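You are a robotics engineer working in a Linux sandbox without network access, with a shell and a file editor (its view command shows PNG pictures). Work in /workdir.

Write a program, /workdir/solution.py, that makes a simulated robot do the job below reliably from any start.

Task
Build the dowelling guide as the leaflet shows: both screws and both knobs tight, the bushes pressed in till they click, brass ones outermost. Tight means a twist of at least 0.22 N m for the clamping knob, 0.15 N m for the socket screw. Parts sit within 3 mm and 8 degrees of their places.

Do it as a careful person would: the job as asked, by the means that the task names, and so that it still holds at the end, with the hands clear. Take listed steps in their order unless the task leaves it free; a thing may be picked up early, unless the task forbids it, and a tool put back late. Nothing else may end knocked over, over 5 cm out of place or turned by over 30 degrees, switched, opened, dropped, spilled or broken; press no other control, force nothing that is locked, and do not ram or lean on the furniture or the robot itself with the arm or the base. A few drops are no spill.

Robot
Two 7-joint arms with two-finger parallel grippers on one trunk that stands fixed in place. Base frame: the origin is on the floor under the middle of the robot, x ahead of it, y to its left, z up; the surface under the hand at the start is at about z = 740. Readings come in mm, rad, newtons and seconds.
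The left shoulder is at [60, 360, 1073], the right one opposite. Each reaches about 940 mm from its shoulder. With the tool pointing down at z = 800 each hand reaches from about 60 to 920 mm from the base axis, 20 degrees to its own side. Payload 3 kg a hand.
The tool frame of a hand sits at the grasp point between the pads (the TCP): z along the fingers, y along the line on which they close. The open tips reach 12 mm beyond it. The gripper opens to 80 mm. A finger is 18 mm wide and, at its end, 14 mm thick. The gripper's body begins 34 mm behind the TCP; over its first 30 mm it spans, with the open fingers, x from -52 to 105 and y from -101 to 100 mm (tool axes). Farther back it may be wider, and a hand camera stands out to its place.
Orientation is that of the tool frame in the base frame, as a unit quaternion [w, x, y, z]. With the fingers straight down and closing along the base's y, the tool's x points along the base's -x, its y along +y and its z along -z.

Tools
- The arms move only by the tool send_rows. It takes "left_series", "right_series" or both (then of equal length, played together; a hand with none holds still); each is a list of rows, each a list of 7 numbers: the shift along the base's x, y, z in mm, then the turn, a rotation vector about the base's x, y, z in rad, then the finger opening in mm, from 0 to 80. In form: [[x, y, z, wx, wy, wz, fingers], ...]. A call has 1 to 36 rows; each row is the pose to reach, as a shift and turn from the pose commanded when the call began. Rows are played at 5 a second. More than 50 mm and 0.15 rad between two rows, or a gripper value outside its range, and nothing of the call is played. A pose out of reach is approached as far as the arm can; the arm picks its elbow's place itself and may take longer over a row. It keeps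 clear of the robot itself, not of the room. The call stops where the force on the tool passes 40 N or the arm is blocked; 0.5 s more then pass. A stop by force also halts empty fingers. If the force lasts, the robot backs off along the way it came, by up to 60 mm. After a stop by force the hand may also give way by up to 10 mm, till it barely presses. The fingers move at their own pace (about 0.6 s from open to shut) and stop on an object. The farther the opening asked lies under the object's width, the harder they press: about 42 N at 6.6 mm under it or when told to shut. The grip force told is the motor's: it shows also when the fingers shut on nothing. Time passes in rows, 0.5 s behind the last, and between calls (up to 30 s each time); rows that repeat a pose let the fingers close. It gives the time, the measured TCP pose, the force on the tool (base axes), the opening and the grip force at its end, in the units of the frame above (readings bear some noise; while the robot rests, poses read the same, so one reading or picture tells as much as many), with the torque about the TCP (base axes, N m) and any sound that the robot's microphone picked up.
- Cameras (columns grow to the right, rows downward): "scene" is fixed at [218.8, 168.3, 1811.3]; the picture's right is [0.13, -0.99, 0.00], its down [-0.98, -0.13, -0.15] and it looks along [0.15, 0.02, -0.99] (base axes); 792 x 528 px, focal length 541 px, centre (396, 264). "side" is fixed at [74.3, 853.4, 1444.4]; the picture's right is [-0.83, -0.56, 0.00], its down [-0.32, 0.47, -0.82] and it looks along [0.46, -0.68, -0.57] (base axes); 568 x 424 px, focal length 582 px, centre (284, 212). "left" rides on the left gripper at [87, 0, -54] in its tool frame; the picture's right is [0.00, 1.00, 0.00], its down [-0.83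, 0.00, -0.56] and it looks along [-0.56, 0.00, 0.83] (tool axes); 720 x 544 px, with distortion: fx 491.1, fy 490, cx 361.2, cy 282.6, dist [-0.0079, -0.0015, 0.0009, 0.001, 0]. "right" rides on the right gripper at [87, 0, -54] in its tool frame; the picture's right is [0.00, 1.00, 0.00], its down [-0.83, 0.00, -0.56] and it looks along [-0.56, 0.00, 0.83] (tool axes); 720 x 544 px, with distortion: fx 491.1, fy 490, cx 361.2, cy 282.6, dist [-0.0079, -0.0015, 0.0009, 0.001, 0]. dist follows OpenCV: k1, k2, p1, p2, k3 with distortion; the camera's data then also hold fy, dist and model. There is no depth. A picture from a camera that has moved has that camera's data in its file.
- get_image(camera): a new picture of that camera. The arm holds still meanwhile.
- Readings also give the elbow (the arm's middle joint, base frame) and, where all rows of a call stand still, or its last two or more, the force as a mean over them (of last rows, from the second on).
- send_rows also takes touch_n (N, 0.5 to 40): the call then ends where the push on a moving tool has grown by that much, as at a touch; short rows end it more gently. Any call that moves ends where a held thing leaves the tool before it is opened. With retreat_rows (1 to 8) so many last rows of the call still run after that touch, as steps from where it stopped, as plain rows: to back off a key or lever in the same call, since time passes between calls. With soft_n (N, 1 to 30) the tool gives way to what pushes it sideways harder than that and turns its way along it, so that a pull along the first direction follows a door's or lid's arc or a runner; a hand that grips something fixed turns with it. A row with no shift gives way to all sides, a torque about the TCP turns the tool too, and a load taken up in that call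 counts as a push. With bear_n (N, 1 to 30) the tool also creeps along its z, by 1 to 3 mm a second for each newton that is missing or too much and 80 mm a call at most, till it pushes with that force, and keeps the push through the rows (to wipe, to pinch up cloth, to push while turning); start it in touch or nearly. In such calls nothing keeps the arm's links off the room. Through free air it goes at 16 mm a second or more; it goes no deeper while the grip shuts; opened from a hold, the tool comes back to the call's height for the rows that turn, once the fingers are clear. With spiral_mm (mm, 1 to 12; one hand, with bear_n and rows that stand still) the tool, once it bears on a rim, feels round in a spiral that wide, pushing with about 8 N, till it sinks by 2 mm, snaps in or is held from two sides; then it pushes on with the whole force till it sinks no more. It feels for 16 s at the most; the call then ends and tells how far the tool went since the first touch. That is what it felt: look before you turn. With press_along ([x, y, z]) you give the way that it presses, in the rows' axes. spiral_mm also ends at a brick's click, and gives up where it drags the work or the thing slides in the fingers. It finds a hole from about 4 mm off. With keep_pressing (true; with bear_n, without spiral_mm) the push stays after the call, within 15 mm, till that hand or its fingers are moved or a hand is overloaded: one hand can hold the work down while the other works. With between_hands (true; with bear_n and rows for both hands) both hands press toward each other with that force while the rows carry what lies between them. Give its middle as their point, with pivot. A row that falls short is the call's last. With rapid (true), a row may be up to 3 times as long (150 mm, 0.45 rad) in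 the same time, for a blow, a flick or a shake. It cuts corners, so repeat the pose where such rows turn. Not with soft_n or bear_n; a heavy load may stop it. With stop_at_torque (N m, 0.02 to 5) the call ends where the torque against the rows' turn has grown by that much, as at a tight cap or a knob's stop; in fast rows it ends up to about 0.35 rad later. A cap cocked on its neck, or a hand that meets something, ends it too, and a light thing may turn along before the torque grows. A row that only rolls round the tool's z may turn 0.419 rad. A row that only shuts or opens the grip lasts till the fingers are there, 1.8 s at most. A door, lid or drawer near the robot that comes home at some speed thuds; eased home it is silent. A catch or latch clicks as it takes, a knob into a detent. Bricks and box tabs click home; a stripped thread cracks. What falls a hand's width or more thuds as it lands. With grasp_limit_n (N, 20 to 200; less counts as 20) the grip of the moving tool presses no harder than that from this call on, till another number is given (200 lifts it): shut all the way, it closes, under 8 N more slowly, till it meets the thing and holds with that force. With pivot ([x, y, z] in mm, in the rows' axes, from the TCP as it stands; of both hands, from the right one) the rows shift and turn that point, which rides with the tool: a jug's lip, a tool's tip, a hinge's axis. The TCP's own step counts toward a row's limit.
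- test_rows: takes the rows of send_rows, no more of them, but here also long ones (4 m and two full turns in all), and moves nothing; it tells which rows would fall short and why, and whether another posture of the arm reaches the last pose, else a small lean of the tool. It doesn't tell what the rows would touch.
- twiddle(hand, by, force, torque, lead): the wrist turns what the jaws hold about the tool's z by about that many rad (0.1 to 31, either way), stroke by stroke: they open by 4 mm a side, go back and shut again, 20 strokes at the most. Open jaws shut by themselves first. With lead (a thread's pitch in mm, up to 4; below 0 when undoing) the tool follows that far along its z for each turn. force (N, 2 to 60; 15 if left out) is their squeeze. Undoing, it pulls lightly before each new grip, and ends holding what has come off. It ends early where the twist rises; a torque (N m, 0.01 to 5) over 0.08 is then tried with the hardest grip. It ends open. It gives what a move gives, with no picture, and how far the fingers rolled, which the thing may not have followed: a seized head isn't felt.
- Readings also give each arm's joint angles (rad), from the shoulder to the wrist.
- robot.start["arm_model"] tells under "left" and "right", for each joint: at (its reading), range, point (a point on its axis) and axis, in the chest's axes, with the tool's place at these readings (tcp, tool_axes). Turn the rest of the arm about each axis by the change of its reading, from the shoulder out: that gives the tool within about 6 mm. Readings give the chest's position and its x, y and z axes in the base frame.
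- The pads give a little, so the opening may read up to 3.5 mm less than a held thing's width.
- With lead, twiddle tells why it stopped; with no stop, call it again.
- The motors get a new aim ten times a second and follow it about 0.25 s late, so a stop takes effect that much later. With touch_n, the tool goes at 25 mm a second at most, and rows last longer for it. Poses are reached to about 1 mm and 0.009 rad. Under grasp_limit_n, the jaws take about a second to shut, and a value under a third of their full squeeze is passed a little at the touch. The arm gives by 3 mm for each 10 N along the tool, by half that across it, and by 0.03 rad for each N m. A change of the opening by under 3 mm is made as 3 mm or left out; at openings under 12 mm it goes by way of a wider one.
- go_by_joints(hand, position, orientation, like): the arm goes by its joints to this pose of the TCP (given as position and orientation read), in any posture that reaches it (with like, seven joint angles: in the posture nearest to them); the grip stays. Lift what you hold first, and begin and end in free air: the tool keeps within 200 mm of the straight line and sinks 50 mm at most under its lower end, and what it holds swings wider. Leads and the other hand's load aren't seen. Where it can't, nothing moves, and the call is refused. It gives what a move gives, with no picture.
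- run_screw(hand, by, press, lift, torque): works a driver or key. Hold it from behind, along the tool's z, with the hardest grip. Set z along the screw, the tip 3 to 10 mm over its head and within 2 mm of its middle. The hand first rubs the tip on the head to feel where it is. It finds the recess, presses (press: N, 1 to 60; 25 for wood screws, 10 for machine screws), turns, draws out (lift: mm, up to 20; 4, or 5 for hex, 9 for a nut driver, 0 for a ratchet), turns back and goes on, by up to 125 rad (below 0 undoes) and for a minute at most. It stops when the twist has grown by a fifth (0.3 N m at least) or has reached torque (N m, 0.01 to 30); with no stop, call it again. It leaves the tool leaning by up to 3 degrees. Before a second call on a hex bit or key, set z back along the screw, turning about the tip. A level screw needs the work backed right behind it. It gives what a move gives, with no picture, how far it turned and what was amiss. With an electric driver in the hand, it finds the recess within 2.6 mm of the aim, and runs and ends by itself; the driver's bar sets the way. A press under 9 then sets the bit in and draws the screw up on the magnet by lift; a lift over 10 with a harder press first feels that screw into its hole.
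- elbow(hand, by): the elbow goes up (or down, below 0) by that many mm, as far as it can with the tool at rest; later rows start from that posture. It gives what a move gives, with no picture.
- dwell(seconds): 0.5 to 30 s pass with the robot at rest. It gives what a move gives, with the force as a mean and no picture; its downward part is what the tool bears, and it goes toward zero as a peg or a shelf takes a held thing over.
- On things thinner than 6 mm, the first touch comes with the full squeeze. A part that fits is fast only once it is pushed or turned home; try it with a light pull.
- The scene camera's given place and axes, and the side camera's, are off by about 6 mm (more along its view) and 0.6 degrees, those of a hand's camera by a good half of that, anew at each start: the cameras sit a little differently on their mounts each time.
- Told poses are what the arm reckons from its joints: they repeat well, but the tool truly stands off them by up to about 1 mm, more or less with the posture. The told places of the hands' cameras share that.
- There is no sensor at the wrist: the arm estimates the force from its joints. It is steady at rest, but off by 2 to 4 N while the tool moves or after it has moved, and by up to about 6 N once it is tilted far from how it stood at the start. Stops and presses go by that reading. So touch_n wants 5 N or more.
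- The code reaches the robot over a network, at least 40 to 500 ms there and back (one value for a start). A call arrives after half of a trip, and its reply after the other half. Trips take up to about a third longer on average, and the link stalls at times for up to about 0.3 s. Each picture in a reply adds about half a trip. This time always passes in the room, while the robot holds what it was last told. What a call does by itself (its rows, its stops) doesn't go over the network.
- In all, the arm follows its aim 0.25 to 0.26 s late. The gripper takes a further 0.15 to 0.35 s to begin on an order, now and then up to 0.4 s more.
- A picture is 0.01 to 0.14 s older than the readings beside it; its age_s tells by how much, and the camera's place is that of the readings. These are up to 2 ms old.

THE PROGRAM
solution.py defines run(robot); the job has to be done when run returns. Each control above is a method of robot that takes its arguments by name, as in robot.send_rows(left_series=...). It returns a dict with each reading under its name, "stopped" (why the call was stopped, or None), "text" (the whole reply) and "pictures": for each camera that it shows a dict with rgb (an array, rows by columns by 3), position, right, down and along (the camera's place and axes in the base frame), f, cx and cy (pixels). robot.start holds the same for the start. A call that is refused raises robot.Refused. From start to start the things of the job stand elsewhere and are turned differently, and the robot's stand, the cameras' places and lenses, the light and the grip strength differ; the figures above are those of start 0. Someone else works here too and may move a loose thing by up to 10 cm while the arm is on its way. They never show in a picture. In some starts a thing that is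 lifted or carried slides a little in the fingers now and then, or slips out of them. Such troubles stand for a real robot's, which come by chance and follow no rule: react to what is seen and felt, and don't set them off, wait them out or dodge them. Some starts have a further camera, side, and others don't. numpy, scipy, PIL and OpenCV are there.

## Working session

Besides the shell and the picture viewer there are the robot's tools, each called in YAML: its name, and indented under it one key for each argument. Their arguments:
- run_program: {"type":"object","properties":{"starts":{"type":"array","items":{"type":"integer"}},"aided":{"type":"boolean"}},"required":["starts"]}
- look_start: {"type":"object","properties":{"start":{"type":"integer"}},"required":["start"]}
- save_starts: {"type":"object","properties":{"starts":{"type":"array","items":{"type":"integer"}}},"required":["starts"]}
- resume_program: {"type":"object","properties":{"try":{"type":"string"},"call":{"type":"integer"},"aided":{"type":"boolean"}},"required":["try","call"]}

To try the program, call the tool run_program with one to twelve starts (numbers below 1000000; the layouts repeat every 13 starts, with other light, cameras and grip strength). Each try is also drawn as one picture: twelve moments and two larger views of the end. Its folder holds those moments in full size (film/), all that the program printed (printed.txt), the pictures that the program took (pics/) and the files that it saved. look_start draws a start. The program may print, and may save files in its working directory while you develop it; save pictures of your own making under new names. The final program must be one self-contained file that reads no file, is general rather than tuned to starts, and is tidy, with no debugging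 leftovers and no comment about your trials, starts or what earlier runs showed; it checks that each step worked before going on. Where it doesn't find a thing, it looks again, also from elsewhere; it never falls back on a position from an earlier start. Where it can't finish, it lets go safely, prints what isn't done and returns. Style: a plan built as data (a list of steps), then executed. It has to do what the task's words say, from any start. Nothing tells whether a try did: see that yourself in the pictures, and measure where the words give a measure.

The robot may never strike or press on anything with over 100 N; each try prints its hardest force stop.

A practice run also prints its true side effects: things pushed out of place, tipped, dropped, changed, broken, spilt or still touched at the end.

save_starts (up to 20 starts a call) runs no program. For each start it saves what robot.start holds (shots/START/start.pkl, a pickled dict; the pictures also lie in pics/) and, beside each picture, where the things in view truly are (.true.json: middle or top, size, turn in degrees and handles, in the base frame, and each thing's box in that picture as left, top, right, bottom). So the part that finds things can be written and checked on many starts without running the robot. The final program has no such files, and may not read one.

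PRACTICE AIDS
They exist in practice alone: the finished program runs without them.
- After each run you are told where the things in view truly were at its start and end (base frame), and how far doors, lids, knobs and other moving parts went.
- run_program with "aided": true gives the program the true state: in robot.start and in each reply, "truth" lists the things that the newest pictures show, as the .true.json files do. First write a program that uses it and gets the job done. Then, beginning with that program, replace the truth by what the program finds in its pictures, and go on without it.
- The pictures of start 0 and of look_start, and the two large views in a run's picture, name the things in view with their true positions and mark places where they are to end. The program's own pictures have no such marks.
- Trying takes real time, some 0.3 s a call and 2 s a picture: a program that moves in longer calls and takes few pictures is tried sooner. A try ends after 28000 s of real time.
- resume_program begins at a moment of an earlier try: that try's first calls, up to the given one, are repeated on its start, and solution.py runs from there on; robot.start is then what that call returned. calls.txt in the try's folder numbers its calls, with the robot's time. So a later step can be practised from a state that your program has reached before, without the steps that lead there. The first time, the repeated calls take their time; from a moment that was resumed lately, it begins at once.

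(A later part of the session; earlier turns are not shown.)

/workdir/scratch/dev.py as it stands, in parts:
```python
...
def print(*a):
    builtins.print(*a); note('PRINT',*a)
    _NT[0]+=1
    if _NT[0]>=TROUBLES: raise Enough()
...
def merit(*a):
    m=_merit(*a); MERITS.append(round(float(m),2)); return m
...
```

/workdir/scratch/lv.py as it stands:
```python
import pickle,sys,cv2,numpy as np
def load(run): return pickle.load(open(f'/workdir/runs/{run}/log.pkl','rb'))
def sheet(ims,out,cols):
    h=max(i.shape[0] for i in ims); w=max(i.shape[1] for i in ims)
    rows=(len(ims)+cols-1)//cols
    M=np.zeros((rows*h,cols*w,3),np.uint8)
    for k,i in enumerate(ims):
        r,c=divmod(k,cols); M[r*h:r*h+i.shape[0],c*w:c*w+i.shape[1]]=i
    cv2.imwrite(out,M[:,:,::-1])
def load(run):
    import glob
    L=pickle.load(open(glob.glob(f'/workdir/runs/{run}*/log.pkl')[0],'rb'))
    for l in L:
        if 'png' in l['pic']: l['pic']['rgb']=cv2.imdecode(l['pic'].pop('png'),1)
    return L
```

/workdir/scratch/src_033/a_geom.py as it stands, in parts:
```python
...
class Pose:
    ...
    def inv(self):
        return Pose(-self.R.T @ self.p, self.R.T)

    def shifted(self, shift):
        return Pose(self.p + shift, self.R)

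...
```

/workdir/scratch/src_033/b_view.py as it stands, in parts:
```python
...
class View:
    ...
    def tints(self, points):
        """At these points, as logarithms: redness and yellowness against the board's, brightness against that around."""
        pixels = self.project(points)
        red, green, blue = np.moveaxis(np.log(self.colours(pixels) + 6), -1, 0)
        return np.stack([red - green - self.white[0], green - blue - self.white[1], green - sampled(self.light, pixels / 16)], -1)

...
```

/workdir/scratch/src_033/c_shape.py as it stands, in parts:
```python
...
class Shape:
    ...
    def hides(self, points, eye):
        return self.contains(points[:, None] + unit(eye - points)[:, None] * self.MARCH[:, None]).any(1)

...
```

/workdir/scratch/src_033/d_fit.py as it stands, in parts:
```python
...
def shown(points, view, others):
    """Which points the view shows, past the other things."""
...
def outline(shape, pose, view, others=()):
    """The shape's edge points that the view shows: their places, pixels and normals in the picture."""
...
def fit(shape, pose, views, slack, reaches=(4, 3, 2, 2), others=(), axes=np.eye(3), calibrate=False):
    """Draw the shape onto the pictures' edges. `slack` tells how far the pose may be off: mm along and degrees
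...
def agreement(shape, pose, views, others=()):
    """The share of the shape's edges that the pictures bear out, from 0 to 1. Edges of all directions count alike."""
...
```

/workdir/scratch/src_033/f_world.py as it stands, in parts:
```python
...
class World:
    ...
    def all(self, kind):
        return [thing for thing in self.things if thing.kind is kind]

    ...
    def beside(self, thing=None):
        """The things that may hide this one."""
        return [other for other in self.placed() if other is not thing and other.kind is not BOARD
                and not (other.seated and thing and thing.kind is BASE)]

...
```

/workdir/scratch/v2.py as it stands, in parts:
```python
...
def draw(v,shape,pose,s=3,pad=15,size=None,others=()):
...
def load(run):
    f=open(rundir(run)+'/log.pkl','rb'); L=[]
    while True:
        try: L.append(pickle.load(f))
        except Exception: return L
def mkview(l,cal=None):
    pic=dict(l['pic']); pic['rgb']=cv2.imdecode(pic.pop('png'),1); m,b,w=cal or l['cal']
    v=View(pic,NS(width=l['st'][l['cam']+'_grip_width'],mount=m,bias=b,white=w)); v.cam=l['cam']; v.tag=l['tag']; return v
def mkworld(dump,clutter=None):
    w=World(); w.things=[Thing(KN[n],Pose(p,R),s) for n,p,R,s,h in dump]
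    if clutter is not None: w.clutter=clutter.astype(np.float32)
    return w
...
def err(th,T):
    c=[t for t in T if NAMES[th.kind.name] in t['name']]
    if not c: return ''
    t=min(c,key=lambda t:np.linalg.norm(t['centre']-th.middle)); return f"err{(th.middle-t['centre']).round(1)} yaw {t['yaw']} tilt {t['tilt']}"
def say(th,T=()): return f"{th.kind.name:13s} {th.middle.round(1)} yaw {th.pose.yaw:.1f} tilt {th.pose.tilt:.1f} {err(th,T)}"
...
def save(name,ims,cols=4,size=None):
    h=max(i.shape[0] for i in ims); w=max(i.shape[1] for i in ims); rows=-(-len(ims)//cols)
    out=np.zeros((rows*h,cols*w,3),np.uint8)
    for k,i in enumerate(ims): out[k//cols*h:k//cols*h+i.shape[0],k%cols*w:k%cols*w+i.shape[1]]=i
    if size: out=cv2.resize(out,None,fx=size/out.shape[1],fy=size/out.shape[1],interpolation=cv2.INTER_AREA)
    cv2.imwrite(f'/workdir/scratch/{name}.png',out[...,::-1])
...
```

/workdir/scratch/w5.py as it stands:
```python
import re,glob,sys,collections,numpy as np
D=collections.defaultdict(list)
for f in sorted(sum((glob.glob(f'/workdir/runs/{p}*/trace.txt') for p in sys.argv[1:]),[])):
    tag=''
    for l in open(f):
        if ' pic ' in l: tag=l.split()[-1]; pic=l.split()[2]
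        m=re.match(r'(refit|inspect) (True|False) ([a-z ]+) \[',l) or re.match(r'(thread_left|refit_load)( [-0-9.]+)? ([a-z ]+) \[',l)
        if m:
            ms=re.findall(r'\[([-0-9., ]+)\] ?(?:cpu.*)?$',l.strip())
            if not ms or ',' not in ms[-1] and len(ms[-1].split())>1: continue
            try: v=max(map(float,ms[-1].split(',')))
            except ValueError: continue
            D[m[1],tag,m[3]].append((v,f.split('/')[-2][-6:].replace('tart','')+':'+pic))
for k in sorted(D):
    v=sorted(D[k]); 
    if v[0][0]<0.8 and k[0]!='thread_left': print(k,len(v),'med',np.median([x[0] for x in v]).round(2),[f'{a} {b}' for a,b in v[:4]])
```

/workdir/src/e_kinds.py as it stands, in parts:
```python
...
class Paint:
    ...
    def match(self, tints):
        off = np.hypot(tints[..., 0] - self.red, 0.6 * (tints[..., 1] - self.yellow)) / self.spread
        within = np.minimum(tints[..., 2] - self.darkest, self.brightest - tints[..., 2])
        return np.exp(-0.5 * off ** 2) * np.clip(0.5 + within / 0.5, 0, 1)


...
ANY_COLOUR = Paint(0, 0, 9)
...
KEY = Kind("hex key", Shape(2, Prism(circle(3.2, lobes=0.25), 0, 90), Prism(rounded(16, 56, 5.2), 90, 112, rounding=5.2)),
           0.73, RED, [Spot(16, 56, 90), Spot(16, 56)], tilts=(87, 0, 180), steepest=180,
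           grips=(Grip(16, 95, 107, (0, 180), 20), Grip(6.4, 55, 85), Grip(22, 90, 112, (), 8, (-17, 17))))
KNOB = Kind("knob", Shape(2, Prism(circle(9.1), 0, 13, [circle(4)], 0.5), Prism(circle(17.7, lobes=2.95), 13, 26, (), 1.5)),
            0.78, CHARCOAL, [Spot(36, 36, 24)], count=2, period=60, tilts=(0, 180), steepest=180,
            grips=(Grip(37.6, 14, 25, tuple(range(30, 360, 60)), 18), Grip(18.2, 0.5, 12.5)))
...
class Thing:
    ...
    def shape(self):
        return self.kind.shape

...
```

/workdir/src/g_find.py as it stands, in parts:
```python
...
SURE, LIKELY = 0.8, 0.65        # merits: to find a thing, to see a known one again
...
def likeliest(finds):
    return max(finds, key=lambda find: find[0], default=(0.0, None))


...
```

View /workdir/scratch/o.png

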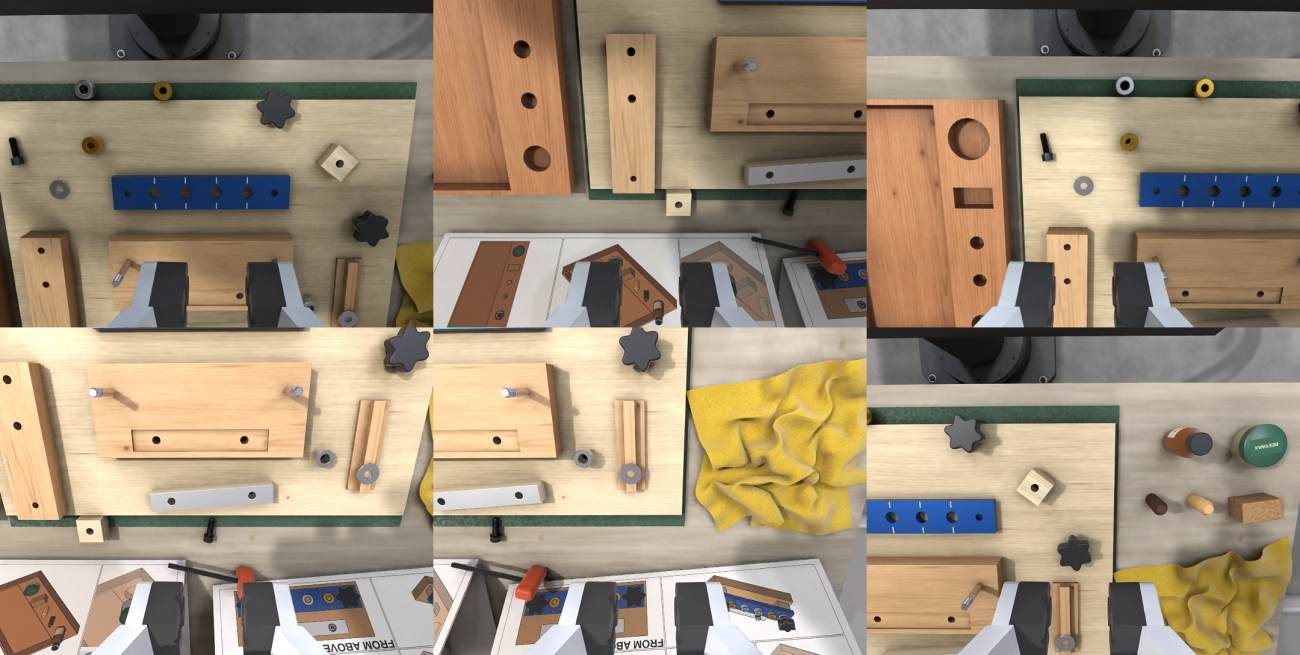

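```bash
cd /workdir && grep -n -B14 "hands met" runs/035_start103/trace.txt | cut -c1-230 | head -34; echo; grep -n -B8 "hands met" runs/035_start106/trace.txt | cut -c1-230 | head -20; echo; grep -n -B9 "does not sit" runs/035_start106/trace.txt | cut -c1-230 | head -24
```

```text
820-   #596 pic 212 left pick
821-refit_load hex key [ 497.2 -290.6  833. ] yaw -122.6 tilt 115.5 err[-0.8 -0.6  0. ] yaw -159.0 tilt 116 grasp [-1.4  0.6  6.8] rot 112.1  [0.81, 0.79, 0.56, 0.43, 0.35, 0.36] cpu 0.2
822-plan_put NONE   cpu 0.0
823-   #598 964.0 send l 35  p[440.3, 0.7, 975.6] F[2.0, -2.2, -0.9] T-0.02 w5.7 
824-   #599 pic 213 left hand_over
825-   #601 970.1 send r 24  p[507.7, -162.8, 1082.7] F[1.3, 5.4, -3.8] T0.09 w25.9 
826-   #602 972.4 send r 8  p[474.6, -84.9, 1027.2] F[0.9, 3.2, -1.4] T0.16 w25.9 
827-   #603 pic 214 right hand_over
828-refit_load hex key [442.   -3.2 970.6] yaw -12.4 tilt 56.3 err[-1.  -0.2  0.6] yaw 27.0 tilt 57 grasp [-1.7  0.4  5.5] rot 112.1  [0.45, 0.43, 0.45, 0.29, 0.22, 0.22] cpu 0.4
829-   #604 974.8 send r 4  p[469.3, -67.8, 1016.6] F[0.9, 4.1, -2.4] T0.1 w25.9 
830-   #605 976.9 send r 7 {'touch_n': 7} p[462.7, -53.1, 1006.1] F[0.7, 4.4, -3.6] T-0.21 w25.9 ["stopped in row 7 (right hand): the force on the tool changed by as much as was asked; the commanded pose now lies on the row's line
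831-   #606 978.3 send r 3 {'touch_n': 7} p[461.9, -49.9, 1003.9] F[2.2, 6.0, -2.7] T0.09 w25.9 ["stopped in row 3 (right hand): the force on the tool changed by as much as was asked; the commanded pose now lies on the row's line,
832-   #607 981.4 send r 12  p[509.3, -165.5, 1087.8] F[-0.3, 7.5, -4.0] T0.3 w25.9 
833-hand_over RAISED [0.45, 0.43, 0.45, 0.29, 0.22, 0.22]
834:PRINT drop hex key: the hands met in passing the hex key

815-   #593 885.6 send r 8  p[456.8, -66.9, 1030.9] F[-0.4, 0.1, 2.1] T-0.09 w27.3 
816-   #594 pic 200 right hand_over
817-refit_load hex key [438.8   3.2 967.1] yaw -109.8 tilt 46.0 err[-1.2  7.2  0.1] yaw 25.0 tilt 47 grasp [ 8.  -0.4  3.3] rot 92.0  [0.5, 0.38, 0.6, 0.38, 0.39, 0.3] cpu 0.3
818-   #595 887.4 send r 4  p[452.1, -50.3, 1020.1] F[-0.1, -0.1, 0.8] T-0.1 w27.3 
819-   #596 888.6 send r 7 {'touch_n': 7} p[452.4, -46.4, 1016.1] F[-0.1, 0.1, 1.5] T-0.14 w27.3 ["stopped in row 3 (right hand): the force on the tool changed by as much as was asked; the commanded pose now lies on the row's line
820-   #597 889.8 send r 6 {'touch_n': 7} p[451.8, -44.9, 1014.6] F[-0.9, 0.0, 2.1] T-0.28 w27.3 ["stopped in row 3 (right hand): the force on the tool changed by as much as was asked; the commanded pose now lies on the row's line
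821-   #598 892.7 send r 12  p[477.8, -150.2, 1118.5] F[1.1, 2.1, 0.6] T-0.13 w27.3 
822-hand_over RAISED [0.5, 0.38, 0.6, 0.38, 0.39, 0.3]
823:PRINT drop hex key: the hands met in passing the hex key

1400-   #1029 1537.3 send r 11  p[645.1, -41.7, 817.9] F[0.0, 1.5, 1.3] T-0.02 w29.6 
1401-   #1030 pic 340 right approach
1402-refit True knob [657.  -30.2 770.5] yaw 85.5 tilt 89.7 err[ 0.  -0.2 -0.5] yaw -94.0 tilt 90 moved [-0.5  0.4 -0. ] [0.81] cpu 0.0
1403-   #1031 1538.6 send r 3  p[645.1, -38.0, 805.3] F[-0.5, 1.5, 1.8] T0.02 w29.6 
1404-   #1032 1540.5 send r 7 {'touch_n': 7} p[646.2, -31.0, 777.4] F[-0.2, 0.2, 0.8] T-0.02 w29.6 
1405-   #1033 1541.7 send r 1  p[646.1, -31.0, 777.5] F[0.0, 0.5, 0.9] T0.0 w17.4 
1406-   #1034 1543.7 send r 7  p[645.6, -31.5, 826.8] F[-0.4, -0.4, 0.5] T-0.04 w17.4 
1407-   #1035 pic 341 right pick
1408-refit_load RAISED [0.22, 0.25, 0.21, 0.33, 0.06]
1409:PRINT drop knob: the knob does not sit in the fingers as it should
--
1479-   #1088 1666.1 send r 10  p[651.1, -36.3, 815.3] F[0.1, 0.8, 1.1] T0.05 w30.2 
1480-   #1089 pic 361 right approach
1481-refit True knob [662.9 -37.7 770.5] yaw 87.5 tilt 91.1 err[-0.1  0.3 -0.5] yaw -94.0 tilt 90 moved [0.  0.3 0. ] [0.82] cpu 0.0
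1482-   #1090 1667.4 send r 3  p[652.7, -36.6, 805.0] F[0.0, 0.1, 0.8] T-0.04 w30.2 
1483-   #1091 1669.5 send r 8 {'touch_n': 7} p[652.0, -36.2, 774.2] F[-0.5, 1.5, 0.9] T-0.08 w30.2 
1484-   #1092 1670.7 send r 1  p[651.9, -36.2, 774.3] F[-0.6, 1.9, 0.9] T0.05 w18.0 
1485-   #1093 1672.7 send r 7  p[651.9, -36.3, 824.6] F[0.5, -0.9, 0.1] T-0.19 w18.0 
1486-   #1094 pic 362 right pick
1487-refit_load RAISED [0.26, 0.25, 0.07, 0.26, 0.06]
1488:PRINT drop knob: the knob does not sit in the fingers as it should
```

```bash
cd /workdir && cat > scratch/x6.py <<'E'
exec(open('/workdir/scratch/v2.py').read())
run='035_start106'
L=load(run); ims=[]
for k in (340,341,361,362):
    l=L[k]; v=mkview(l); w=mkworld(l['world']); th=min(w.all(KNOB),key=lambda t:np.linalg.norm(t.middle-v.tool.p))
    print(say(th,l['truth']))
    ims.append(draw(v,KNOB.shape,th.pose,size=400,pad=60))
save('o',ims,4)
E
timeout 300 python3 scratch/x6.py; sed -n '1409,1560p' runs/035_start106/trace.txt | grep -E "^(plan_|set_aside|inspect|refit_load|PRINT|RECOV|hand_over)|^      knob" | cut -c1-190
```

```text
knob          [657.6 -30.6 770.5] yaw 85.9 tilt 89.8 err[ 0.6 -0.6 -0.5] yaw -94.0 tilt 90
knob          [656.6 -30.9 819.8] yaw 84.8 tilt 89.6 err[-0.4 -0.9 -0.2] yaw -95.0 tilt 90
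knob          [662.9 -38.1 770.5] yaw 85.1 tilt 89.6 err[-0.1 -0.1 -0.5] yaw -94.0 tilt 90
knob          [662.9 -37.7 820.8] yaw 87.5 tilt 91.2 err[-0.1 -0.7 -0.2] yaw -96.0 tilt 90
PRINT drop knob: the knob does not sit in the fingers as it should
set_aside    cpu 0.2
      knob [ 642.6 -218.8  766.7] yaw -94.5 tilt 49.9 err[ 0.6  0.2 -0.3] yaw 1.0 tilt 51
      knob [663.1 -38.3 770.6] yaw 85.3 tilt 89.7 err[ 0.1 -0.3 -0.4] yaw -94.0 tilt 90  [0.29, 0.31, 0.31, 0.95, 0.96, 0.96] cpu 13.2
plan_pick cost 47.5 right p[651.6 -37.4 774.2] lean 0 yaw -4 held[-3.2  1.9  1.5] psi 90 w 18.2 o 30.2 moved [0. 0. 0.]  cpu 41.2
inspect True knob [662.9 -38.1 770.5] yaw 85.1 tilt 89.6 err[-0.1 -0.1 -0.5] yaw -94.0 tilt 90 moved [-0.2  0.2 -0. ] [0.92] cpu 0.5
plan_pick cost 47.5 right p[651.4 -37.2 774.1] lean 0 yaw -4 held[-3.2  1.9  1.5] psi 90 w 18.2 o 30.2 moved [0. 0. 0.]  cpu 38.4
refit_load RAISED [0.26, 0.25, 0.07, 0.26, 0.06]
PRINT drop knob: the knob does not sit in the fingers as it should
set_aside    cpu 0.2
      knob [ 642.6 -218.8  766.7] yaw -94.5 tilt 49.9 err[ 0.6  0.2 -0.3] yaw 1.0 tilt 51
      knob [660.9 -35.  770.6] yaw 90.6 tilt 90.2 err[-0.1  0.  -0.4] yaw -91.0 tilt 90  [1.26, 0.91, 0.96, 1.11, 1.13, 0.9] cpu 3.3
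plan_pick cost 49.3 left p[646.1 -35.  772.8] lean 15 yaw -180 held[-1.9  1.1 -1.8] psi 105 w 18.2 o 30.2 moved [0. 0. 0.]  cpu 30.7
inspect True knob [661.2 -34.6 770.3] yaw 89.0 tilt 89.8 err[ 0.2  0.4 -0.7] yaw -91.0 tilt 90 moved [ 0.3  0.3 -0.3] [0.91] cpu 0.5
plan_pick cost 49.5 left p[646.4 -34.5 772.4] lean 15 yaw -181 held[-1.9  1.1 -1.8] psi 105 w 18.2 o 30.2 moved [0. 0. 0.]  cpu 30.4
```

View /workdir/scratch/o.png

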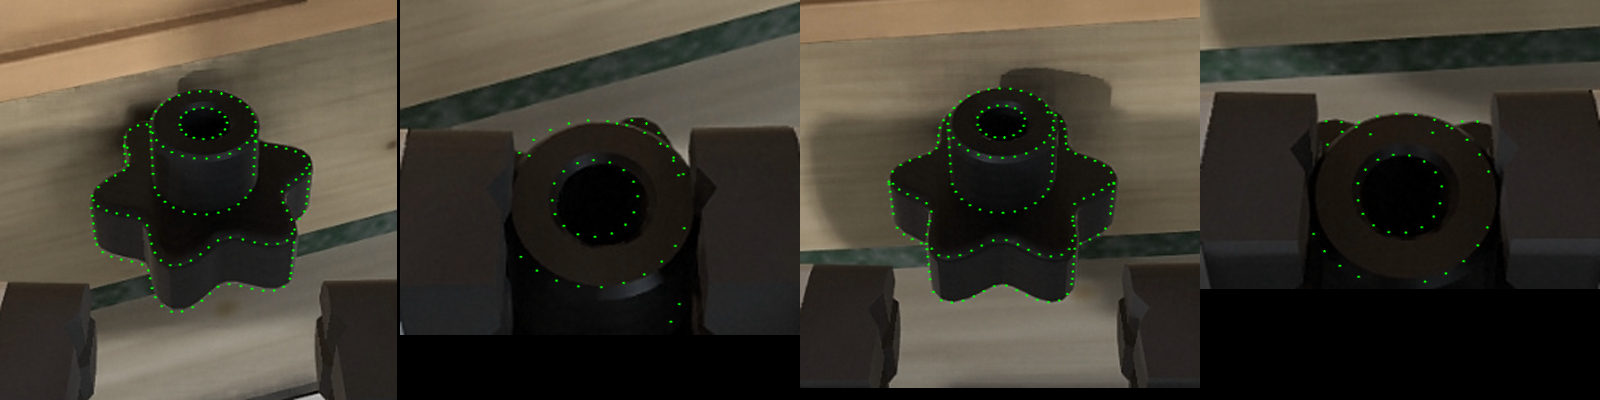

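```bash
cd /workdir && cat > scratch/x6.py <<'E'
exec(open('/workdir/scratch/v2.py').read())
run='035_start106'
L=load(run); ims=[]
for k in (341,362):
    l=L[k]; v=mkview(l); w=mkworld(l['world']); th=min(w.all(KNOB),key=lambda t:np.linalg.norm(t.middle-v.tool.p)); o=w.beside(th)
    pose=fit(KNOB.shape,th.pose,[v],(0.25,0.2,1,0.3,2,0.3),(10,6,4,3,3),o,v.tool.R)
    pts=pose(KNOB.shape.sample); sh=~KNOB.shape.hides(KNOB.shape.sample,pose.inv()(v.pose.p))&shown(pts,v,o); t=v.tints(pts[sh])
    print(run,k,len(outline(KNOB.shape,pose,v,o)[0]),round(agreement(KNOB.shape,pose,[v],o)/KNOB.clarity,2),round(KNOB.paint.match(t).mean(),2),np.median(t,0),pose.p-th.pose.p)
E
timeout 300 python3 scratch/x6.py; timeout 100 python3 scratch/w5.py 032 033 | grep refit_load; grep -c "does not sit in the fingers" runs/03[0-4]*/trace.txt | grep -v ":0"
```

```text
035_start106 341 45 0.66 0.13 [-0.03 -0.07 -1.68] [0.09 0.56 0.09]
035_start106 362 44 0.71 0.13 [ 0.07 -0.02 -1.34] [ 0.01  0.22 -0.03]
('refit_load', 'aim_at', 'brass bush') 57 med 0.89 ['0.53 83:229', '0.58 82:169', '0.6 79:211', '0.61 80:159']
('refit_load', 'aim_at', 'knob') 60 med 0.9 ['0.5 94:182', '0.57 94:181', '0.76 93:142', '0.78 93:143']
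('refit_load', 'aim_at', 'spacer') 56 med 1.02 ['0.77 90:117', '0.82 89:85', '0.83 80:95', '0.85 85:111']
('refit_load', 'aim_at', 'steel bush') 61 med 0.88 ['0.78 83:197', '0.8 80:328', '0.81 79:204', '0.81 80:356']
('refit_load', 'aim_at', 'washer') 56 med 0.95 ['0.46 89:108', '0.6 80:106', '0.7 80:105', '0.78 91:115']
('refit_load', 'hand_over', 'brass bush') 8 med 0.9 ['0.76 83:171', '0.82 78:141', '0.88 78:142', '0.9 83:172']
('refit_load', 'hand_over', 'knob') 4 med 0.81 ['0.73 80:126', '0.77 80:127', '0.85 93:140', '0.86 93:141']
('refit_load', 'hand_over', 'steel bush') 6 med 0.84 ['0.76 94:240', '0.82 79:196', '0.84 82:160', '0.84 82:161']
('refit_load', 'hand_over', 'washer') 4 med 0.86 ['0.52 94:160', '0.8 79:141', '0.92 79:140', '0.99 94:159']
('refit_load', 'pick', 'brass bush') 32 med 0.86 ['0.77 89:201', '0.81 93:168', '0.82 82:140', '0.82 89:146']
('refit_load', 'pick', 'knob') 29 med 0.85 ['0.55 94:175', '0.59 93:138', '0.62 94:180', '0.7 80:124']
('refit_load', 'pick', 'steel bush') 36 med 0.86 ['0.71 80:218', '0.78 80:274', '0.79 80:302', '0.79 85:171']
('refit_load', 'pick', 'stop bar') 16 med 1.14 ['0.76 88:51', '0.78 84:29', '0.94 79:48', '1.04 85:29']
('refit_load', 'pick', 'washer') 28 med 0.92 ['0.66 85:125', '0.8 78:100', '0.82 87:91', '0.85 89:107']
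runs/031_start77/trace.txt:1
runs/032_start80/trace.txt:1
runs/034_start100/trace.txt:2
runs/034_start95/trace.txt:1
runs/034_start96/trace.txt:1
runs/034_start98/trace.txt:1
runs/034_start99/trace.txt:2
```

```bash
cd /workdir && cat scratch/w6.py; grep -B1 "does not sit in the fingers" runs/03[0-4]*/trace.txt | grep -E "RAISED|PRINT" | cut -c1-170
```

```text
import re,glob,sys,numpy as np
for f in sorted(sum((glob.glob(f'/workdir/runs/{p}*/trace.txt') for p in sys.argv[1:]),[])):
    on=False; T=[]; base=[]; F=[]
    for l in open(f):
        if l.startswith('STEP'):
            if on and T: print(f.split('/')[-2][-3:],len(T),'zero %.2f sd %.2f'%(np.median(T[:-5] or [0]),np.std(T[:-5] or [0])),T[-7:],'Fz',F[-1],'base',base[0],base[-1])
            on='tighten a knob' in l; T=[]; base=[]; F=[]
        m=re.match(r'\s+#\d+ [0-9.]+ send . 3  p\[.*F\[\S+ \S+ (\S+)\] T(\S+) w3',l)
        if on and m and float(m[1])>7: T.append(float(m[2])); F.append(m[1])
        m=re.match(r'refit \w+ base \[(.*?)\] yaw (\S+)',l)
        if m: base.append(m[2])
runs/031_start77/trace.txt-refit_load RAISED [0.3, 0.23, 0.26, 0.1]
runs/031_start77/trace.txt:PRINT set a knob on its stud: the knob does not sit in the fingers as it should
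runs/032_start80/trace.txt-refit_load RAISED [0.16, 0.17, 0.08, 0.09, 0.01]
runs/032_start80/trace.txt:PRINT press a brass bush in: the brass bush does not sit in the fingers as it should
runs/034_start100/trace.txt-refit_load RAISED [0.08, 0.08, 0.01, 0.01, 0.01]
runs/034_start100/trace.txt:PRINT drop hex key: the hex key does not sit in the fingers as it should
runs/034_start100/trace.txt-refit_load RAISED [0.0, 0.0, 0.0, 0.0, 0.0]
runs/034_start100/trace.txt:PRINT drop hex key: the hex key does not sit in the fingers as it should
runs/034_start95/trace.txt-refit_load RAISED [0.08, 0.08, 0.07, 0.02, 0.07]
runs/034_start95/trace.txt:PRINT drop hex key: the hex key does not sit in the fingers as it should
runs/034_start96/trace.txt-refit_load RAISED [0.02, 0.01, 0.02, 0.01, 0.01]
runs/034_start96/trace.txt:PRINT drop hex key: the hex key does not sit in the fingers as it should
runs/034_start98/trace.txt-refit_load RAISED [0.23, 0.19, 0.27, 0.28, 0.41]
runs/034_start98/trace.txt:PRINT drop hex key: the hex key does not sit in the fingers as it should
runs/034_start99/trace.txt-refit_load RAISED [0.0, 0.0, 0.04, 0.0, 0.0]
runs/034_start99/trace.txt:PRINT drop hex key: the hex key does not sit in the fingers as it should
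runs/034_start99/trace.txt-refit_load RAISED [0.02, 0.02, 0.03, 0.06, 0.01]
runs/034_start99/trace.txt:PRINT drop hex key: the hex key does not sit in the fingers as it should
```

```bash
cd /workdir && cat > scratch/x7.py <<'E'
exec(open('/workdir/scratch/v2.py').read())
def rl(thing,views,others,R,kind):
    best=(0,None)
    if sum(len(outline(thing.shape, thing.pose, view, others)[0]) for view in views) < 24: return None
    firm = (0.4, 0.4, 1, 1.5, 4, 1.5) if thing.kind.grips[0].thin else (0.25, 0.2, 1, 0.3, 2, 0.3)
    slides=(4,-3,8,12,16) if thing.kind is KEY else (4,-3,8)
    for doubt, slide, slack in ((0, 0, firm), (0.06, 0, (0.4, 0.4, 1, 4, 4, 3)), *((0.15, slide, firm) for slide in slides)):
        if best[0] < SURE:
            pose = fit(thing.shape, thing.pose.shifted(-slide * Z), views, slack,(14, 10, 6, 4, 3, 3) if slide else (10, 6, 4, 3, 3), others, R)
            best = likeliest([best, (merit(kind, pose, views, others) - doubt, pose)])
    return best
n=0
for d in sorted(sum((glob.glob(f'/workdir/runs/{p}*') for p in sys.argv[1:]),[])):
    L=load(d.split('/')[-1])
    for k,l in enumerate(L):
        if l['tag'] not in('pick','aim_at'): continue
        w=mkworld(l['world']); th=[t for t,x in zip(w.things,l['world']) if l['cam'] in x[4]]
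        if not th or th[0].kind is KEY: continue
        th=th[0]; v=mkview(l); o=w.beside(th)
        a=rl(th,[v],o,v.tool.R,th.kind)
        if a is None: continue
        n+=1
        if a[0]>=SURE and np.linalg.norm(a[1].p-th.pose.p)<1.5: continue
        b=rl(th,[v],o,v.tool.R,replace(th.kind,paint=ANY_COLOUR))
        if a[1] is None or np.linalg.norm(a[1].p-b[1].p)>0.3 or a[0]<0.6:
            print(d[-6:],k,l['tag'],th.kind.name,f'{a[0]:.2f} {b[0]:.2f}',err(Thing(th.kind,a[1] or th.pose),l['truth']),'|',err(Thing(th.kind,b[1]),l['truth'])[:22])
print(n)
E
timeout 550 python3 scratch/x7.py 031_start77 032 033
```

```text
tart77 110 aim_at washer 0.57 0.57 err[-0.9  0.  -1.4] yaw 156.0 tilt 1 | err[-0.9  0.  -1.4] ya
tart77 127 pick knob 0.44 0.76 err[ 1.   0.6 -0.6] yaw -86.0 tilt 0 | err[ 1.   0.6 -0.6] ya
tart83 228 aim_at brass bush 0.56 0.56 err[-0.5  1.3  0.2] yaw 132.0 tilt 2 | err[-0.5  1.3  0.2] ya
tart88 51 pick stop bar 0.56 0.56 err[-4.1 -6.  15.7] yaw -83.0 tilt 158 | err[-4.1 -6.  15.7] ya
tart89 108 aim_at washer 0.45 1.02 err[-0.4 -0.9 -0.7] yaw 152.0 tilt 2 | err[-0.4 -0.9 -0.7] ya
tart93 138 pick knob 0.52 0.71 err[ 0.8 -0.2 -0.6] yaw -93.0 tilt 90 | err[ 0.8 -0.2 -0.6] ya
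tart94 175 pick knob 0.50 0.50 err[-1.7 -1.2  0.6] yaw -104.0 tilt 50 | err[-1.7 -1.2  0.6] ya
tart94 180 pick knob 0.54 0.77 err[-1.1 -0.3  0.7] yaw -18.0 tilt 52 | err[-1.1 -0.3  0.7] ya
tart94 181 aim_at knob 0.54 0.95 err[ 0.5 -1.9  0.5] yaw 58.0 tilt 1 | err[ 0.5 -1.9  0.5] ya
tart94 182 aim_at knob 0.41 0.84 err[ 1.  -1.8  0.4] yaw 57.0 tilt 1 | err[ 1.  -1.8  0.4] ya
637
```

```bash
cd /workdir && cp -r src scratch/src_035 && cat scratch/ed.py && cat src/a_geom.py src/b_view.py src/c_shape.py
```

```text
def sub(p,*pairs):
    p='/workdir/'+p; s=open(p).read()
    for a,b in pairs:
        if isinstance(a,tuple):
            i=s.index(a[0]); j=s.index(a[1],i) if a[1] else len(s); s=s[:i]+b+s[j:]
        else:
            assert s.count(a)==1,(p,a,s.count(a)); s=s.replace(a,b)
    open(p,'w').write(s)
from dataclasses import dataclass, replace
from functools import cache
from itertools import islice, product

import cv2
import numpy as np
from scipy import ndimage
from scipy.spatial.transform import Rotation

X, Y, Z = np.eye(3)


# ---------------------------------------------------------------- geometry

def unit(v):
    v = np.asarray(v, float)
    return v / np.maximum(np.linalg.norm(v, axis=-1, keepdims=True), 1e-9)


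def rot(vector):
    return cv2.Rodrigues(np.asarray(vector, float))[0]


def rotvec(matrix):
    return Rotation.from_matrix(matrix).as_rotvec()


def turn(axis, degrees):
    return rot(unit(axis) * np.radians(degrees))


def angle(a, b):
    """Degrees between two directions."""
    return float(np.degrees(np.arccos(np.clip(unit(a) @ unit(b), -1, 1))))


def swing(a, b):
    """The shortest rotation that takes direction a to direction b."""
    axis = np.cross(a, b)
    if np.linalg.norm(axis) < 1e-6:
        axis = np.cross(a, X if abs(unit(a)[0]) < 0.9 else Y)
    return turn(axis, angle(a, b))


def heading(v):
    return float(np.degrees(np.arctan2(v[1], v[0])))


def wrap(degrees, period=360.0):
    return (degrees + period / 2) % period - period / 2


def lattice(*ticks):
    return np.stack(np.meshgrid(*ticks, indexing="ij"), -1)


class Pose:
    """A rigid placement: rotation R, then shift p (mm)."""

    def __init__(self, p=(0, 0, 0), R=None):
        self.p = np.array(p, float)
        self.R = np.eye(3) if R is None else np.array(R, float)

    def __call__(self, points):
        return np.asarray(points, float) @ self.R.T + self.p

    def __matmul__(self, other):
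        return Pose(self(other.p), self.R @ other.R)

    def inv(self):
        return Pose(-self.R.T @ self.p, self.R.T)

    def shifted(self, shift):
        return Pose(self.p + shift, self.R)

    def turned(self, R, about=None):
        about = self.p if about is None else np.asarray(about, float)
        return Pose(about + R @ (self.p - about), R @ self.R)

    @property
    def axis(self):
        return self.R[:, 2]

    @property
    def tilt(self):
        return angle(self.axis, Z)

    @property
    def yaw(self):
        return heading(self.R[:, 0])


def near(a, b, distance, degrees=180):
    """Whether two poses are within that distance and that turn of each other."""
    return np.linalg.norm(a.p - b.p) <= distance and np.trace(a.R @ b.R.T) >= 1 + 2 * np.cos(np.radians(degrees)) - 1e-9


# ---------------------------------------------------------------- pictures

CAMERA = Pose((87, 0, -54), np.column_stack([Y, (-0.8272, 0, -0.5619), (-0.5619, 0, 0.8272)]))   # in the tool frame


def box_corners(x, y, z):
    return np.array([(a, b, c) for a in x for b in y for c in z], float)


def sampled(image, pixels):
    grid = np.asarray(pixels, np.float32).reshape(len(pixels), -1, 2)
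    found = cv2.remap(image, grid[..., 0], grid[..., 1], cv2.INTER_LINEAR, borderMode=cv2.BORDER_REPLICATE)
    return found.reshape(*pixels.shape[:-1], *image.shape[2:]).astype(np.float32)


class View:
    """A hand camera's picture. The hand's bias and its camera's mount (shift and rotation in the camera's
    axes) correct the told place; its white is the colour that the work board has in this camera."""

    def __init__(self, picture, hand):
        self.rgb, self.opening, self.white = np.asarray(picture["rgb"]), hand.width, hand.white
        self.height, self.width = self.rgb.shape[:2]
        self.focal = np.array([picture["f"], picture.get("fy", picture["f"])], float)
        self.centre = np.array([picture["cx"], picture["cy"]], float)
        self.dist = np.array(picture.get("dist", np.zeros(5)), float)
        u, _, vt = np.linalg.svd(np.column_stack([picture[k] for k in ("right", "down", "along")]))
        self.told = Pose(picture["position"] + hand.bias, u @ vt)
        self.tool = self.told @ CAMERA.inv()
        self.remount(hand.mount)
        coarse = np.log(cv2.blur(self.rgb[..., 1], (8, 8))[::16, ::16] + np.float32(6))
        self.light = np.maximum(ndimage.percentile_filter(coarse, 75, 11), np.percentile(coarse, 75) - 0.4)

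    def remount(self, mount):
        self.mount = np.array(mount, float)
        self.pose = self.told @ Pose(mount[:3], rot(mount[3:]))
        self.fingers = np.zeros((self.height, self.width), np.uint8)
        for side in (1, -1):
            inner = side * (self.opening / 2 - 0.5)
            corners = np.vstack([box_corners((-11, 11), (inner, inner + side * 18), (13,)),
                                 box_corners((-13, 14), (inner, inner + side * 36), (-30,))])
            cv2.fillConvexPoly(self.fingers, cv2.convexHull(self.project(self.tool(corners)).astype(np.int32)), 1)

    def depth(self, points):
        return (np.asarray(points, float) - self.pose.p) @ self.pose.axis

    def project(self, points):
        local = (np.asarray(points, float) - self.pose.p) @ self.pose.R
        x, y = (local[..., k] / np.maximum(local[..., 2], 1.0) for k in (0, 1))
        k1, k2, p1, p2, k3 = self.dist
        r2 = np.minimum(x * x + y * y, 2.0)
        radial = 1 + r2 * (k1 + r2 * (k2 + r2 * k3))
        bent = np.stack([x * radial + 2 * p1 * x * y + p2 * (r2 + 2 * x * x),
                         y * radial + 2 * p2 * x * y + p1 * (r2 + 2 * y * y)], -1)
        return bent * self.focal + self.centre

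    def rays(self, pixels):
        flat = (np.asarray(pixels, float).reshape(-1, 1, 2) - self.centre) / self.focal
        flat = cv2.undistortPoints(flat, np.eye(3), self.dist).reshape(-1, 2)
        return unit(np.column_stack([flat, np.ones(len(flat))]) @ self.pose.R.T)

    def on_level(self, pixels, z):
        """Where the pixels' rays meet the level z."""
        rays = self.rays(pixels)
        return self.pose.p + rays * ((z - self.pose.p[2]) / rays[:, 2:])

    def sees(self, points, margin=4):
        """Which points lie in the picture and not behind a finger."""
        pixels = self.project(points)
        inside = ((pixels >= margin) & (pixels < (self.width - margin, self.height - margin))).all(-1)
        column, row = (np.clip(pixels[..., k], 0, size - 1).astype(int) for k, size in enumerate((self.width, self.height)))
        between = np.abs((points - self.tool.p) @ self.tool.R[:, 1]) < self.opening / 2 - 0.5
        return inside & (between | (self.fingers[row, column] == 0))

    def colours(self, pixels):
        return sampled(self.rgb, pixels)

    def tints(self, points):
        """At these points, as logarithms: redness and yellowness against the board's, brightness against that around."""
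        pixels = self.project(points)
        red, green, blue = np.moveaxis(np.log(self.colours(pixels) + 6), -1, 0)
        return np.stack([red - green - self.white[0], green - blue - self.white[1], green - sampled(self.light, pixels / 16)], -1)

    def edges_near(self, pixels, normals, reach):
        """Along each normal: the offset (px) and the contrast of the clearest edge, nearer ones preferred."""
        steps = np.arange(-reach - 2, reach + 2.1, 0.5)
        along = normals[:, ::-1] * (1, -1)
        line = pixels[:, None] + normals[:, None] * steps[:, None]
        profile = sum((self.colours(line + k * along[:, None]) / 255) ** 1.5 for k in (-1.2, 0, 1.2)) / 3
        profile = (profile[:, :-2] + profile[:, 1:-1] + profile[:, 2:]) / 3
        slope = np.linalg.norm(profile[:, 4:] - profile[:, :-4], axis=2)
        level = np.log(profile + 0.04)
        contrast = np.linalg.norm(level[:, 5:-1] - level[:, 1:-5], axis=2)
        contrast *= (slope[:, 1:-1] >= slope[:, :-2]) & (slope[:, 1:-1] > slope[:, 2:])
        steps = steps[4:-4]
        merit = np.sqrt(contrast) * np.exp(-0.5 * (steps / (0.8 * reach)) ** 2)
        rows, best = np.arange(len(pixels)), merit.argmax(1)
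        before, top, after = (slope[rows, best + k] for k in range(3))
        fine = 0.25 * (before - after) / np.minimum(before - 2 * top + after, -1e-6)
        return steps[best] + np.clip(fine, -0.25, 0.25), contrast[rows, best]


class EdgeMap:
    """How clear an edge of each direction is round a point of a view, smeared by about 2 mm."""
    DIRECTIONS = 8

    def __init__(self, view, centre, radius):
        scale = view.focal[0] / view.depth(centre)
        self.size = min(2 * int(1.5 * radius * scale) + 1, view.width + 40)
        self.corner = np.clip(np.round(view.project(centre)) - self.size // 2, -20, view.width + 20 - self.size)
        pixels = lattice(np.arange(self.size), np.arange(self.size))[..., ::-1] + self.corner
        level = cv2.GaussianBlur(np.log((view.colours(pixels) / 255) ** 1.5 + 0.04), (0, 0), 0.8)
        dx, dy = (cv2.Sobel(level, cv2.CV_32F, *order, scale=0.3) for order in ((1, 0), (0, 1)))
        turns = np.arange(self.DIRECTIONS) * np.pi / self.DIRECTIONS
        across = [np.linalg.norm(float(np.cos(a)) * dx + float(np.sin(a)) * dy, axis=2) for a in turns]
        smear = np.ones((2 * round(0.7 * scale) + 1,) * 2)
        layers = [np.clip((across[k] - 1.5 * across[k - self.DIRECTIONS // 2]) / 0.3, 0, 1) for k in range(len(turns))]
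        self.clarity = np.ravel([cv2.GaussianBlur(cv2.dilate(layer, smear), (0, 0), 0.7 * scale) for layer in layers])

    def total(self, pixels, normals, shifts):
        """The sum over the edge points, for each shift (px) of them all."""
        direction = np.round(np.arctan2(normals[:, 1], normals[:, 0]) * self.DIRECTIONS / np.pi) % self.DIRECTIONS
        first = (direction * self.size ** 2 + np.round(pixels - self.corner) @ (1, self.size)).astype(int)
        return self.clarity.take(first[:, None] + (np.round(shifts) @ (1, self.size)).astype(int), mode="clip").sum(0)


# ---------------------------------------------------------------- shapes

def circle(radius, x=0.0, y=0.0, lobes=0.0):
    a = np.linspace(0, 2 * np.pi, 72, endpoint=False)
    radius = radius + lobes * np.cos(6 * a)
    return np.column_stack([x + radius * np.cos(a), y + radius * np.sin(a)])


def oblong(length, width, x=0.0, y=0.0):
    return np.array([[1, 1], [-1, 1], [-1, -1], [1, -1]]) * (length / 2, width / 2) + (x, y)


def rounded(length, width, radius):
    return np.repeat(oblong(length - 2 * radius, width - 2 * radius), 18, 0) + circle(radius)


class Prism:
    """An outline (counter-clockwise) with holes, drawn out from level low to level high, its rims rounded."""
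    CELL = 0.25

    def __init__(self, outline, low, high, holes=(), rounding=0.0):
        self.outline, self.low, self.high, self.holes, self.rounding = outline, low, high, holes, rounding
        self.corner = outline.min(0) - 1
        self.mask = np.zeros(np.ceil((outline.max(0) + 1 - self.corner) / self.CELL).astype(int)[::-1], np.uint8)
        for value, ring in [(1, outline)] + [(0, hole) for hole in holes]:
            cv2.fillPoly(self.mask, [np.round((ring - self.corner) / self.CELL).astype(np.int32)], value)

    def placed(self, pose):
        """The same prism at an upright pose."""
        outline, *holes = (ring @ pose.R[:2, :2].T + pose.p[:2] for ring in (self.outline, *self.holes))
        return Prism(outline, self.low + pose.p[2], self.high + pose.p[2], holes, self.rounding)

    def contains(self, points):
        inside = (points[..., 2] > self.low) & (points[..., 2] < self.high)
        cell = np.round((points[inside][:, :2] - self.corner) / self.CELL).astype(int)
        ix, iy = (np.clip(cell[:, k], 0, self.mask.shape[1 - k] - 1) for k in (0, 1))
        inside[inside] = self.mask[iy, ix] > 0
        return inside

    def rims(self, spacing):
        """Points on the upper and lower rims: place, tangent, the normals of the two faces that meet there,
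        the rounding, and whether the rim is a hole's."""
        for ring, is_hole in [(self.outline, False)] + [(hole[::-1], True) for hole in self.holes]:
            closed = np.vstack([ring, ring[:1]])
            run = np.r_[0, np.cumsum(np.linalg.norm(np.diff(closed, axis=0), axis=1))]
            count = max(16, int(run[-1] / spacing))
            at = (np.arange(count) + 0.5) * run[-1] / count
            xy = np.column_stack([np.interp(at, run, closed[:, k]) for k in (0, 1)])
            tangent = np.pad(unit(np.diff(closed, axis=0))[np.searchsorted(run, at) - 1], ((0, 0), (0, 1)))
            for level, up in ((self.high, 1), (self.low, -1)):
                yield (np.column_stack([xy, np.full(count, level)]), tangent, np.cross(tangent, Z),
                       np.tile(up * Z, (count, 1)), np.full(count, self.rounding), np.full(count, is_hole))

    def uprights(self, eye, spacing):
        """Points on the upright lines that show from eye: outlines against the background, and corners."""
        sides = np.roll(self.outline, -1, 0) - self.outline
        offset = eye[:2] - self.outline
        facing = sides[:, 1] * offset[:, 0] - sides[:, 0] * offset[:, 1] > 0
        before = np.roll(facing, 1)
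        corners = self.outline[facing | before if len(sides) == 4 else facing != before]
        height = self.high - self.low - 2 * self.rounding
        count = max(1, int(height / spacing))
        levels = self.low + self.rounding + (np.arange(count) + 0.5) * height / count
        return np.column_stack([np.repeat(corners, count, 0), np.tile(levels, len(corners))])

    def skin(self, spacing):
        """Points all over the surface, the holes left closed."""
        ring = np.vstack([rim[0] for rim in self.rims(spacing) if not rim[5][0] and rim[3][0, 2] > 0])[:, :2]
        face = lattice(*(np.arange(a, b, spacing) for a, b in zip(self.outline.min(0), self.outline.max(0))))
        filled = Prism(self.outline, -1, 1).contains(np.pad(face, ((0, 0), (0, 0), (0, 1))))
        levels = np.linspace(self.low, self.high, 2 + int((self.high - self.low) / spacing))
        layers = [(ring, level) for level in levels] + [(face[filled], self.low), (face[filled], self.high)]
        return np.vstack([np.column_stack([xy, np.full(len(xy), level)]) for xy, level in layers])


class Shape:
    """A solid made of prisms, which can tell the edges that show from a viewpoint."""
    MARCH = np.array([0.8, 1.3, 2, 3, 4, 5.5, 7, 9, 11, 13.5, 16, 19, 22, 26, 30, 35, 41, 48, 56, 65, 75, 86])

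    def __init__(self, spacing, *prisms):
        self.prisms, self.spacing = prisms, spacing
        rims = [np.concatenate(column) for column in zip(*(rim for prism in prisms for rim in prism.rims(spacing)))]
        point, _, side, cap = rims[:4]
        covered = self.contains(point - 0.4 * side + 0.4 * cap)
        flush = self.contains(point + 0.4 * side - 0.4 * cap) | covered & ~self.contains(point + 0.4 * side + 0.4 * cap)
        rims[4] = rims[4] * ~covered
        self.rims = [column[~flush] for column in rims]
        self.skin = np.vstack([prism.skin(1.4) for prism in prisms]).astype(np.float32)
        self.sample = np.random.default_rng(0).permutation(self.skin)[:400].astype(float)
        self.middle = self.skin[:, 2].max() / 2 * Z
        self.radius = float(np.linalg.norm(self.skin - self.middle, axis=1).max())

    def contains(self, points):
        return np.any([prism.contains(points) for prism in self.prisms], axis=0)

    def hides(self, points, eye):
        return self.contains(points[:, None] + unit(eye - points)[:, None] * self.MARCH[:, None]).any(1)

    def screens(self, points, eye):
        """Like hides, for points of other things."""
        sight = unit(eye - points)
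        nearest = ((self.middle - points) * sight).sum(1)
        close = np.linalg.norm(points + nearest[:, None] * sight - self.middle, axis=1) < self.radius
        runs = nearest[close, None] + np.arange(-self.radius, self.radius, 1.8)
        close[close] = (self.contains(points[close, None] + sight[close, None] * runs[..., None]) & (runs > 1.5)).any(1)
        return close

    def edges(self, eye):
        """Points on the edges that show from eye, and their tangents."""
        point, tangent, side, cap, rounding, hole = self.rims
        sight = unit(eye - point)
        cap_shows, side_shows = (sight * cap).sum(1) > 0.05, (sight * side).sum(1) > 0.05
        crease = cap_shows & side_shows
        keep = (cap_shows | side_shows & ~hole) & ~(crease & (rounding > 2))
        keep[keep] = ~self.hides((point + 0.3 * side + 0.3 * cap)[keep], eye)
        grazed = unit(np.cross(tangent, sight))
        grazed *= np.sign((grazed * (side + cap)).sum(1, keepdims=True))
        point = point + rounding[:, None] * (np.where(crease[:, None], unit(side + cap), grazed) - side - cap)
        upright = np.vstack([prism.uprights(eye, self.spacing) for prism in self.prisms])
        aside = 0.45 * unit(np.cross(eye - upright, Z))
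        upright = upright[~(self.hides(upright + aside, eye) & self.hides(upright - aside, eye))]
        return np.vstack([point[keep], upright]), np.vstack([tangent[keep], np.tile(Z, (len(upright), 1))])
```

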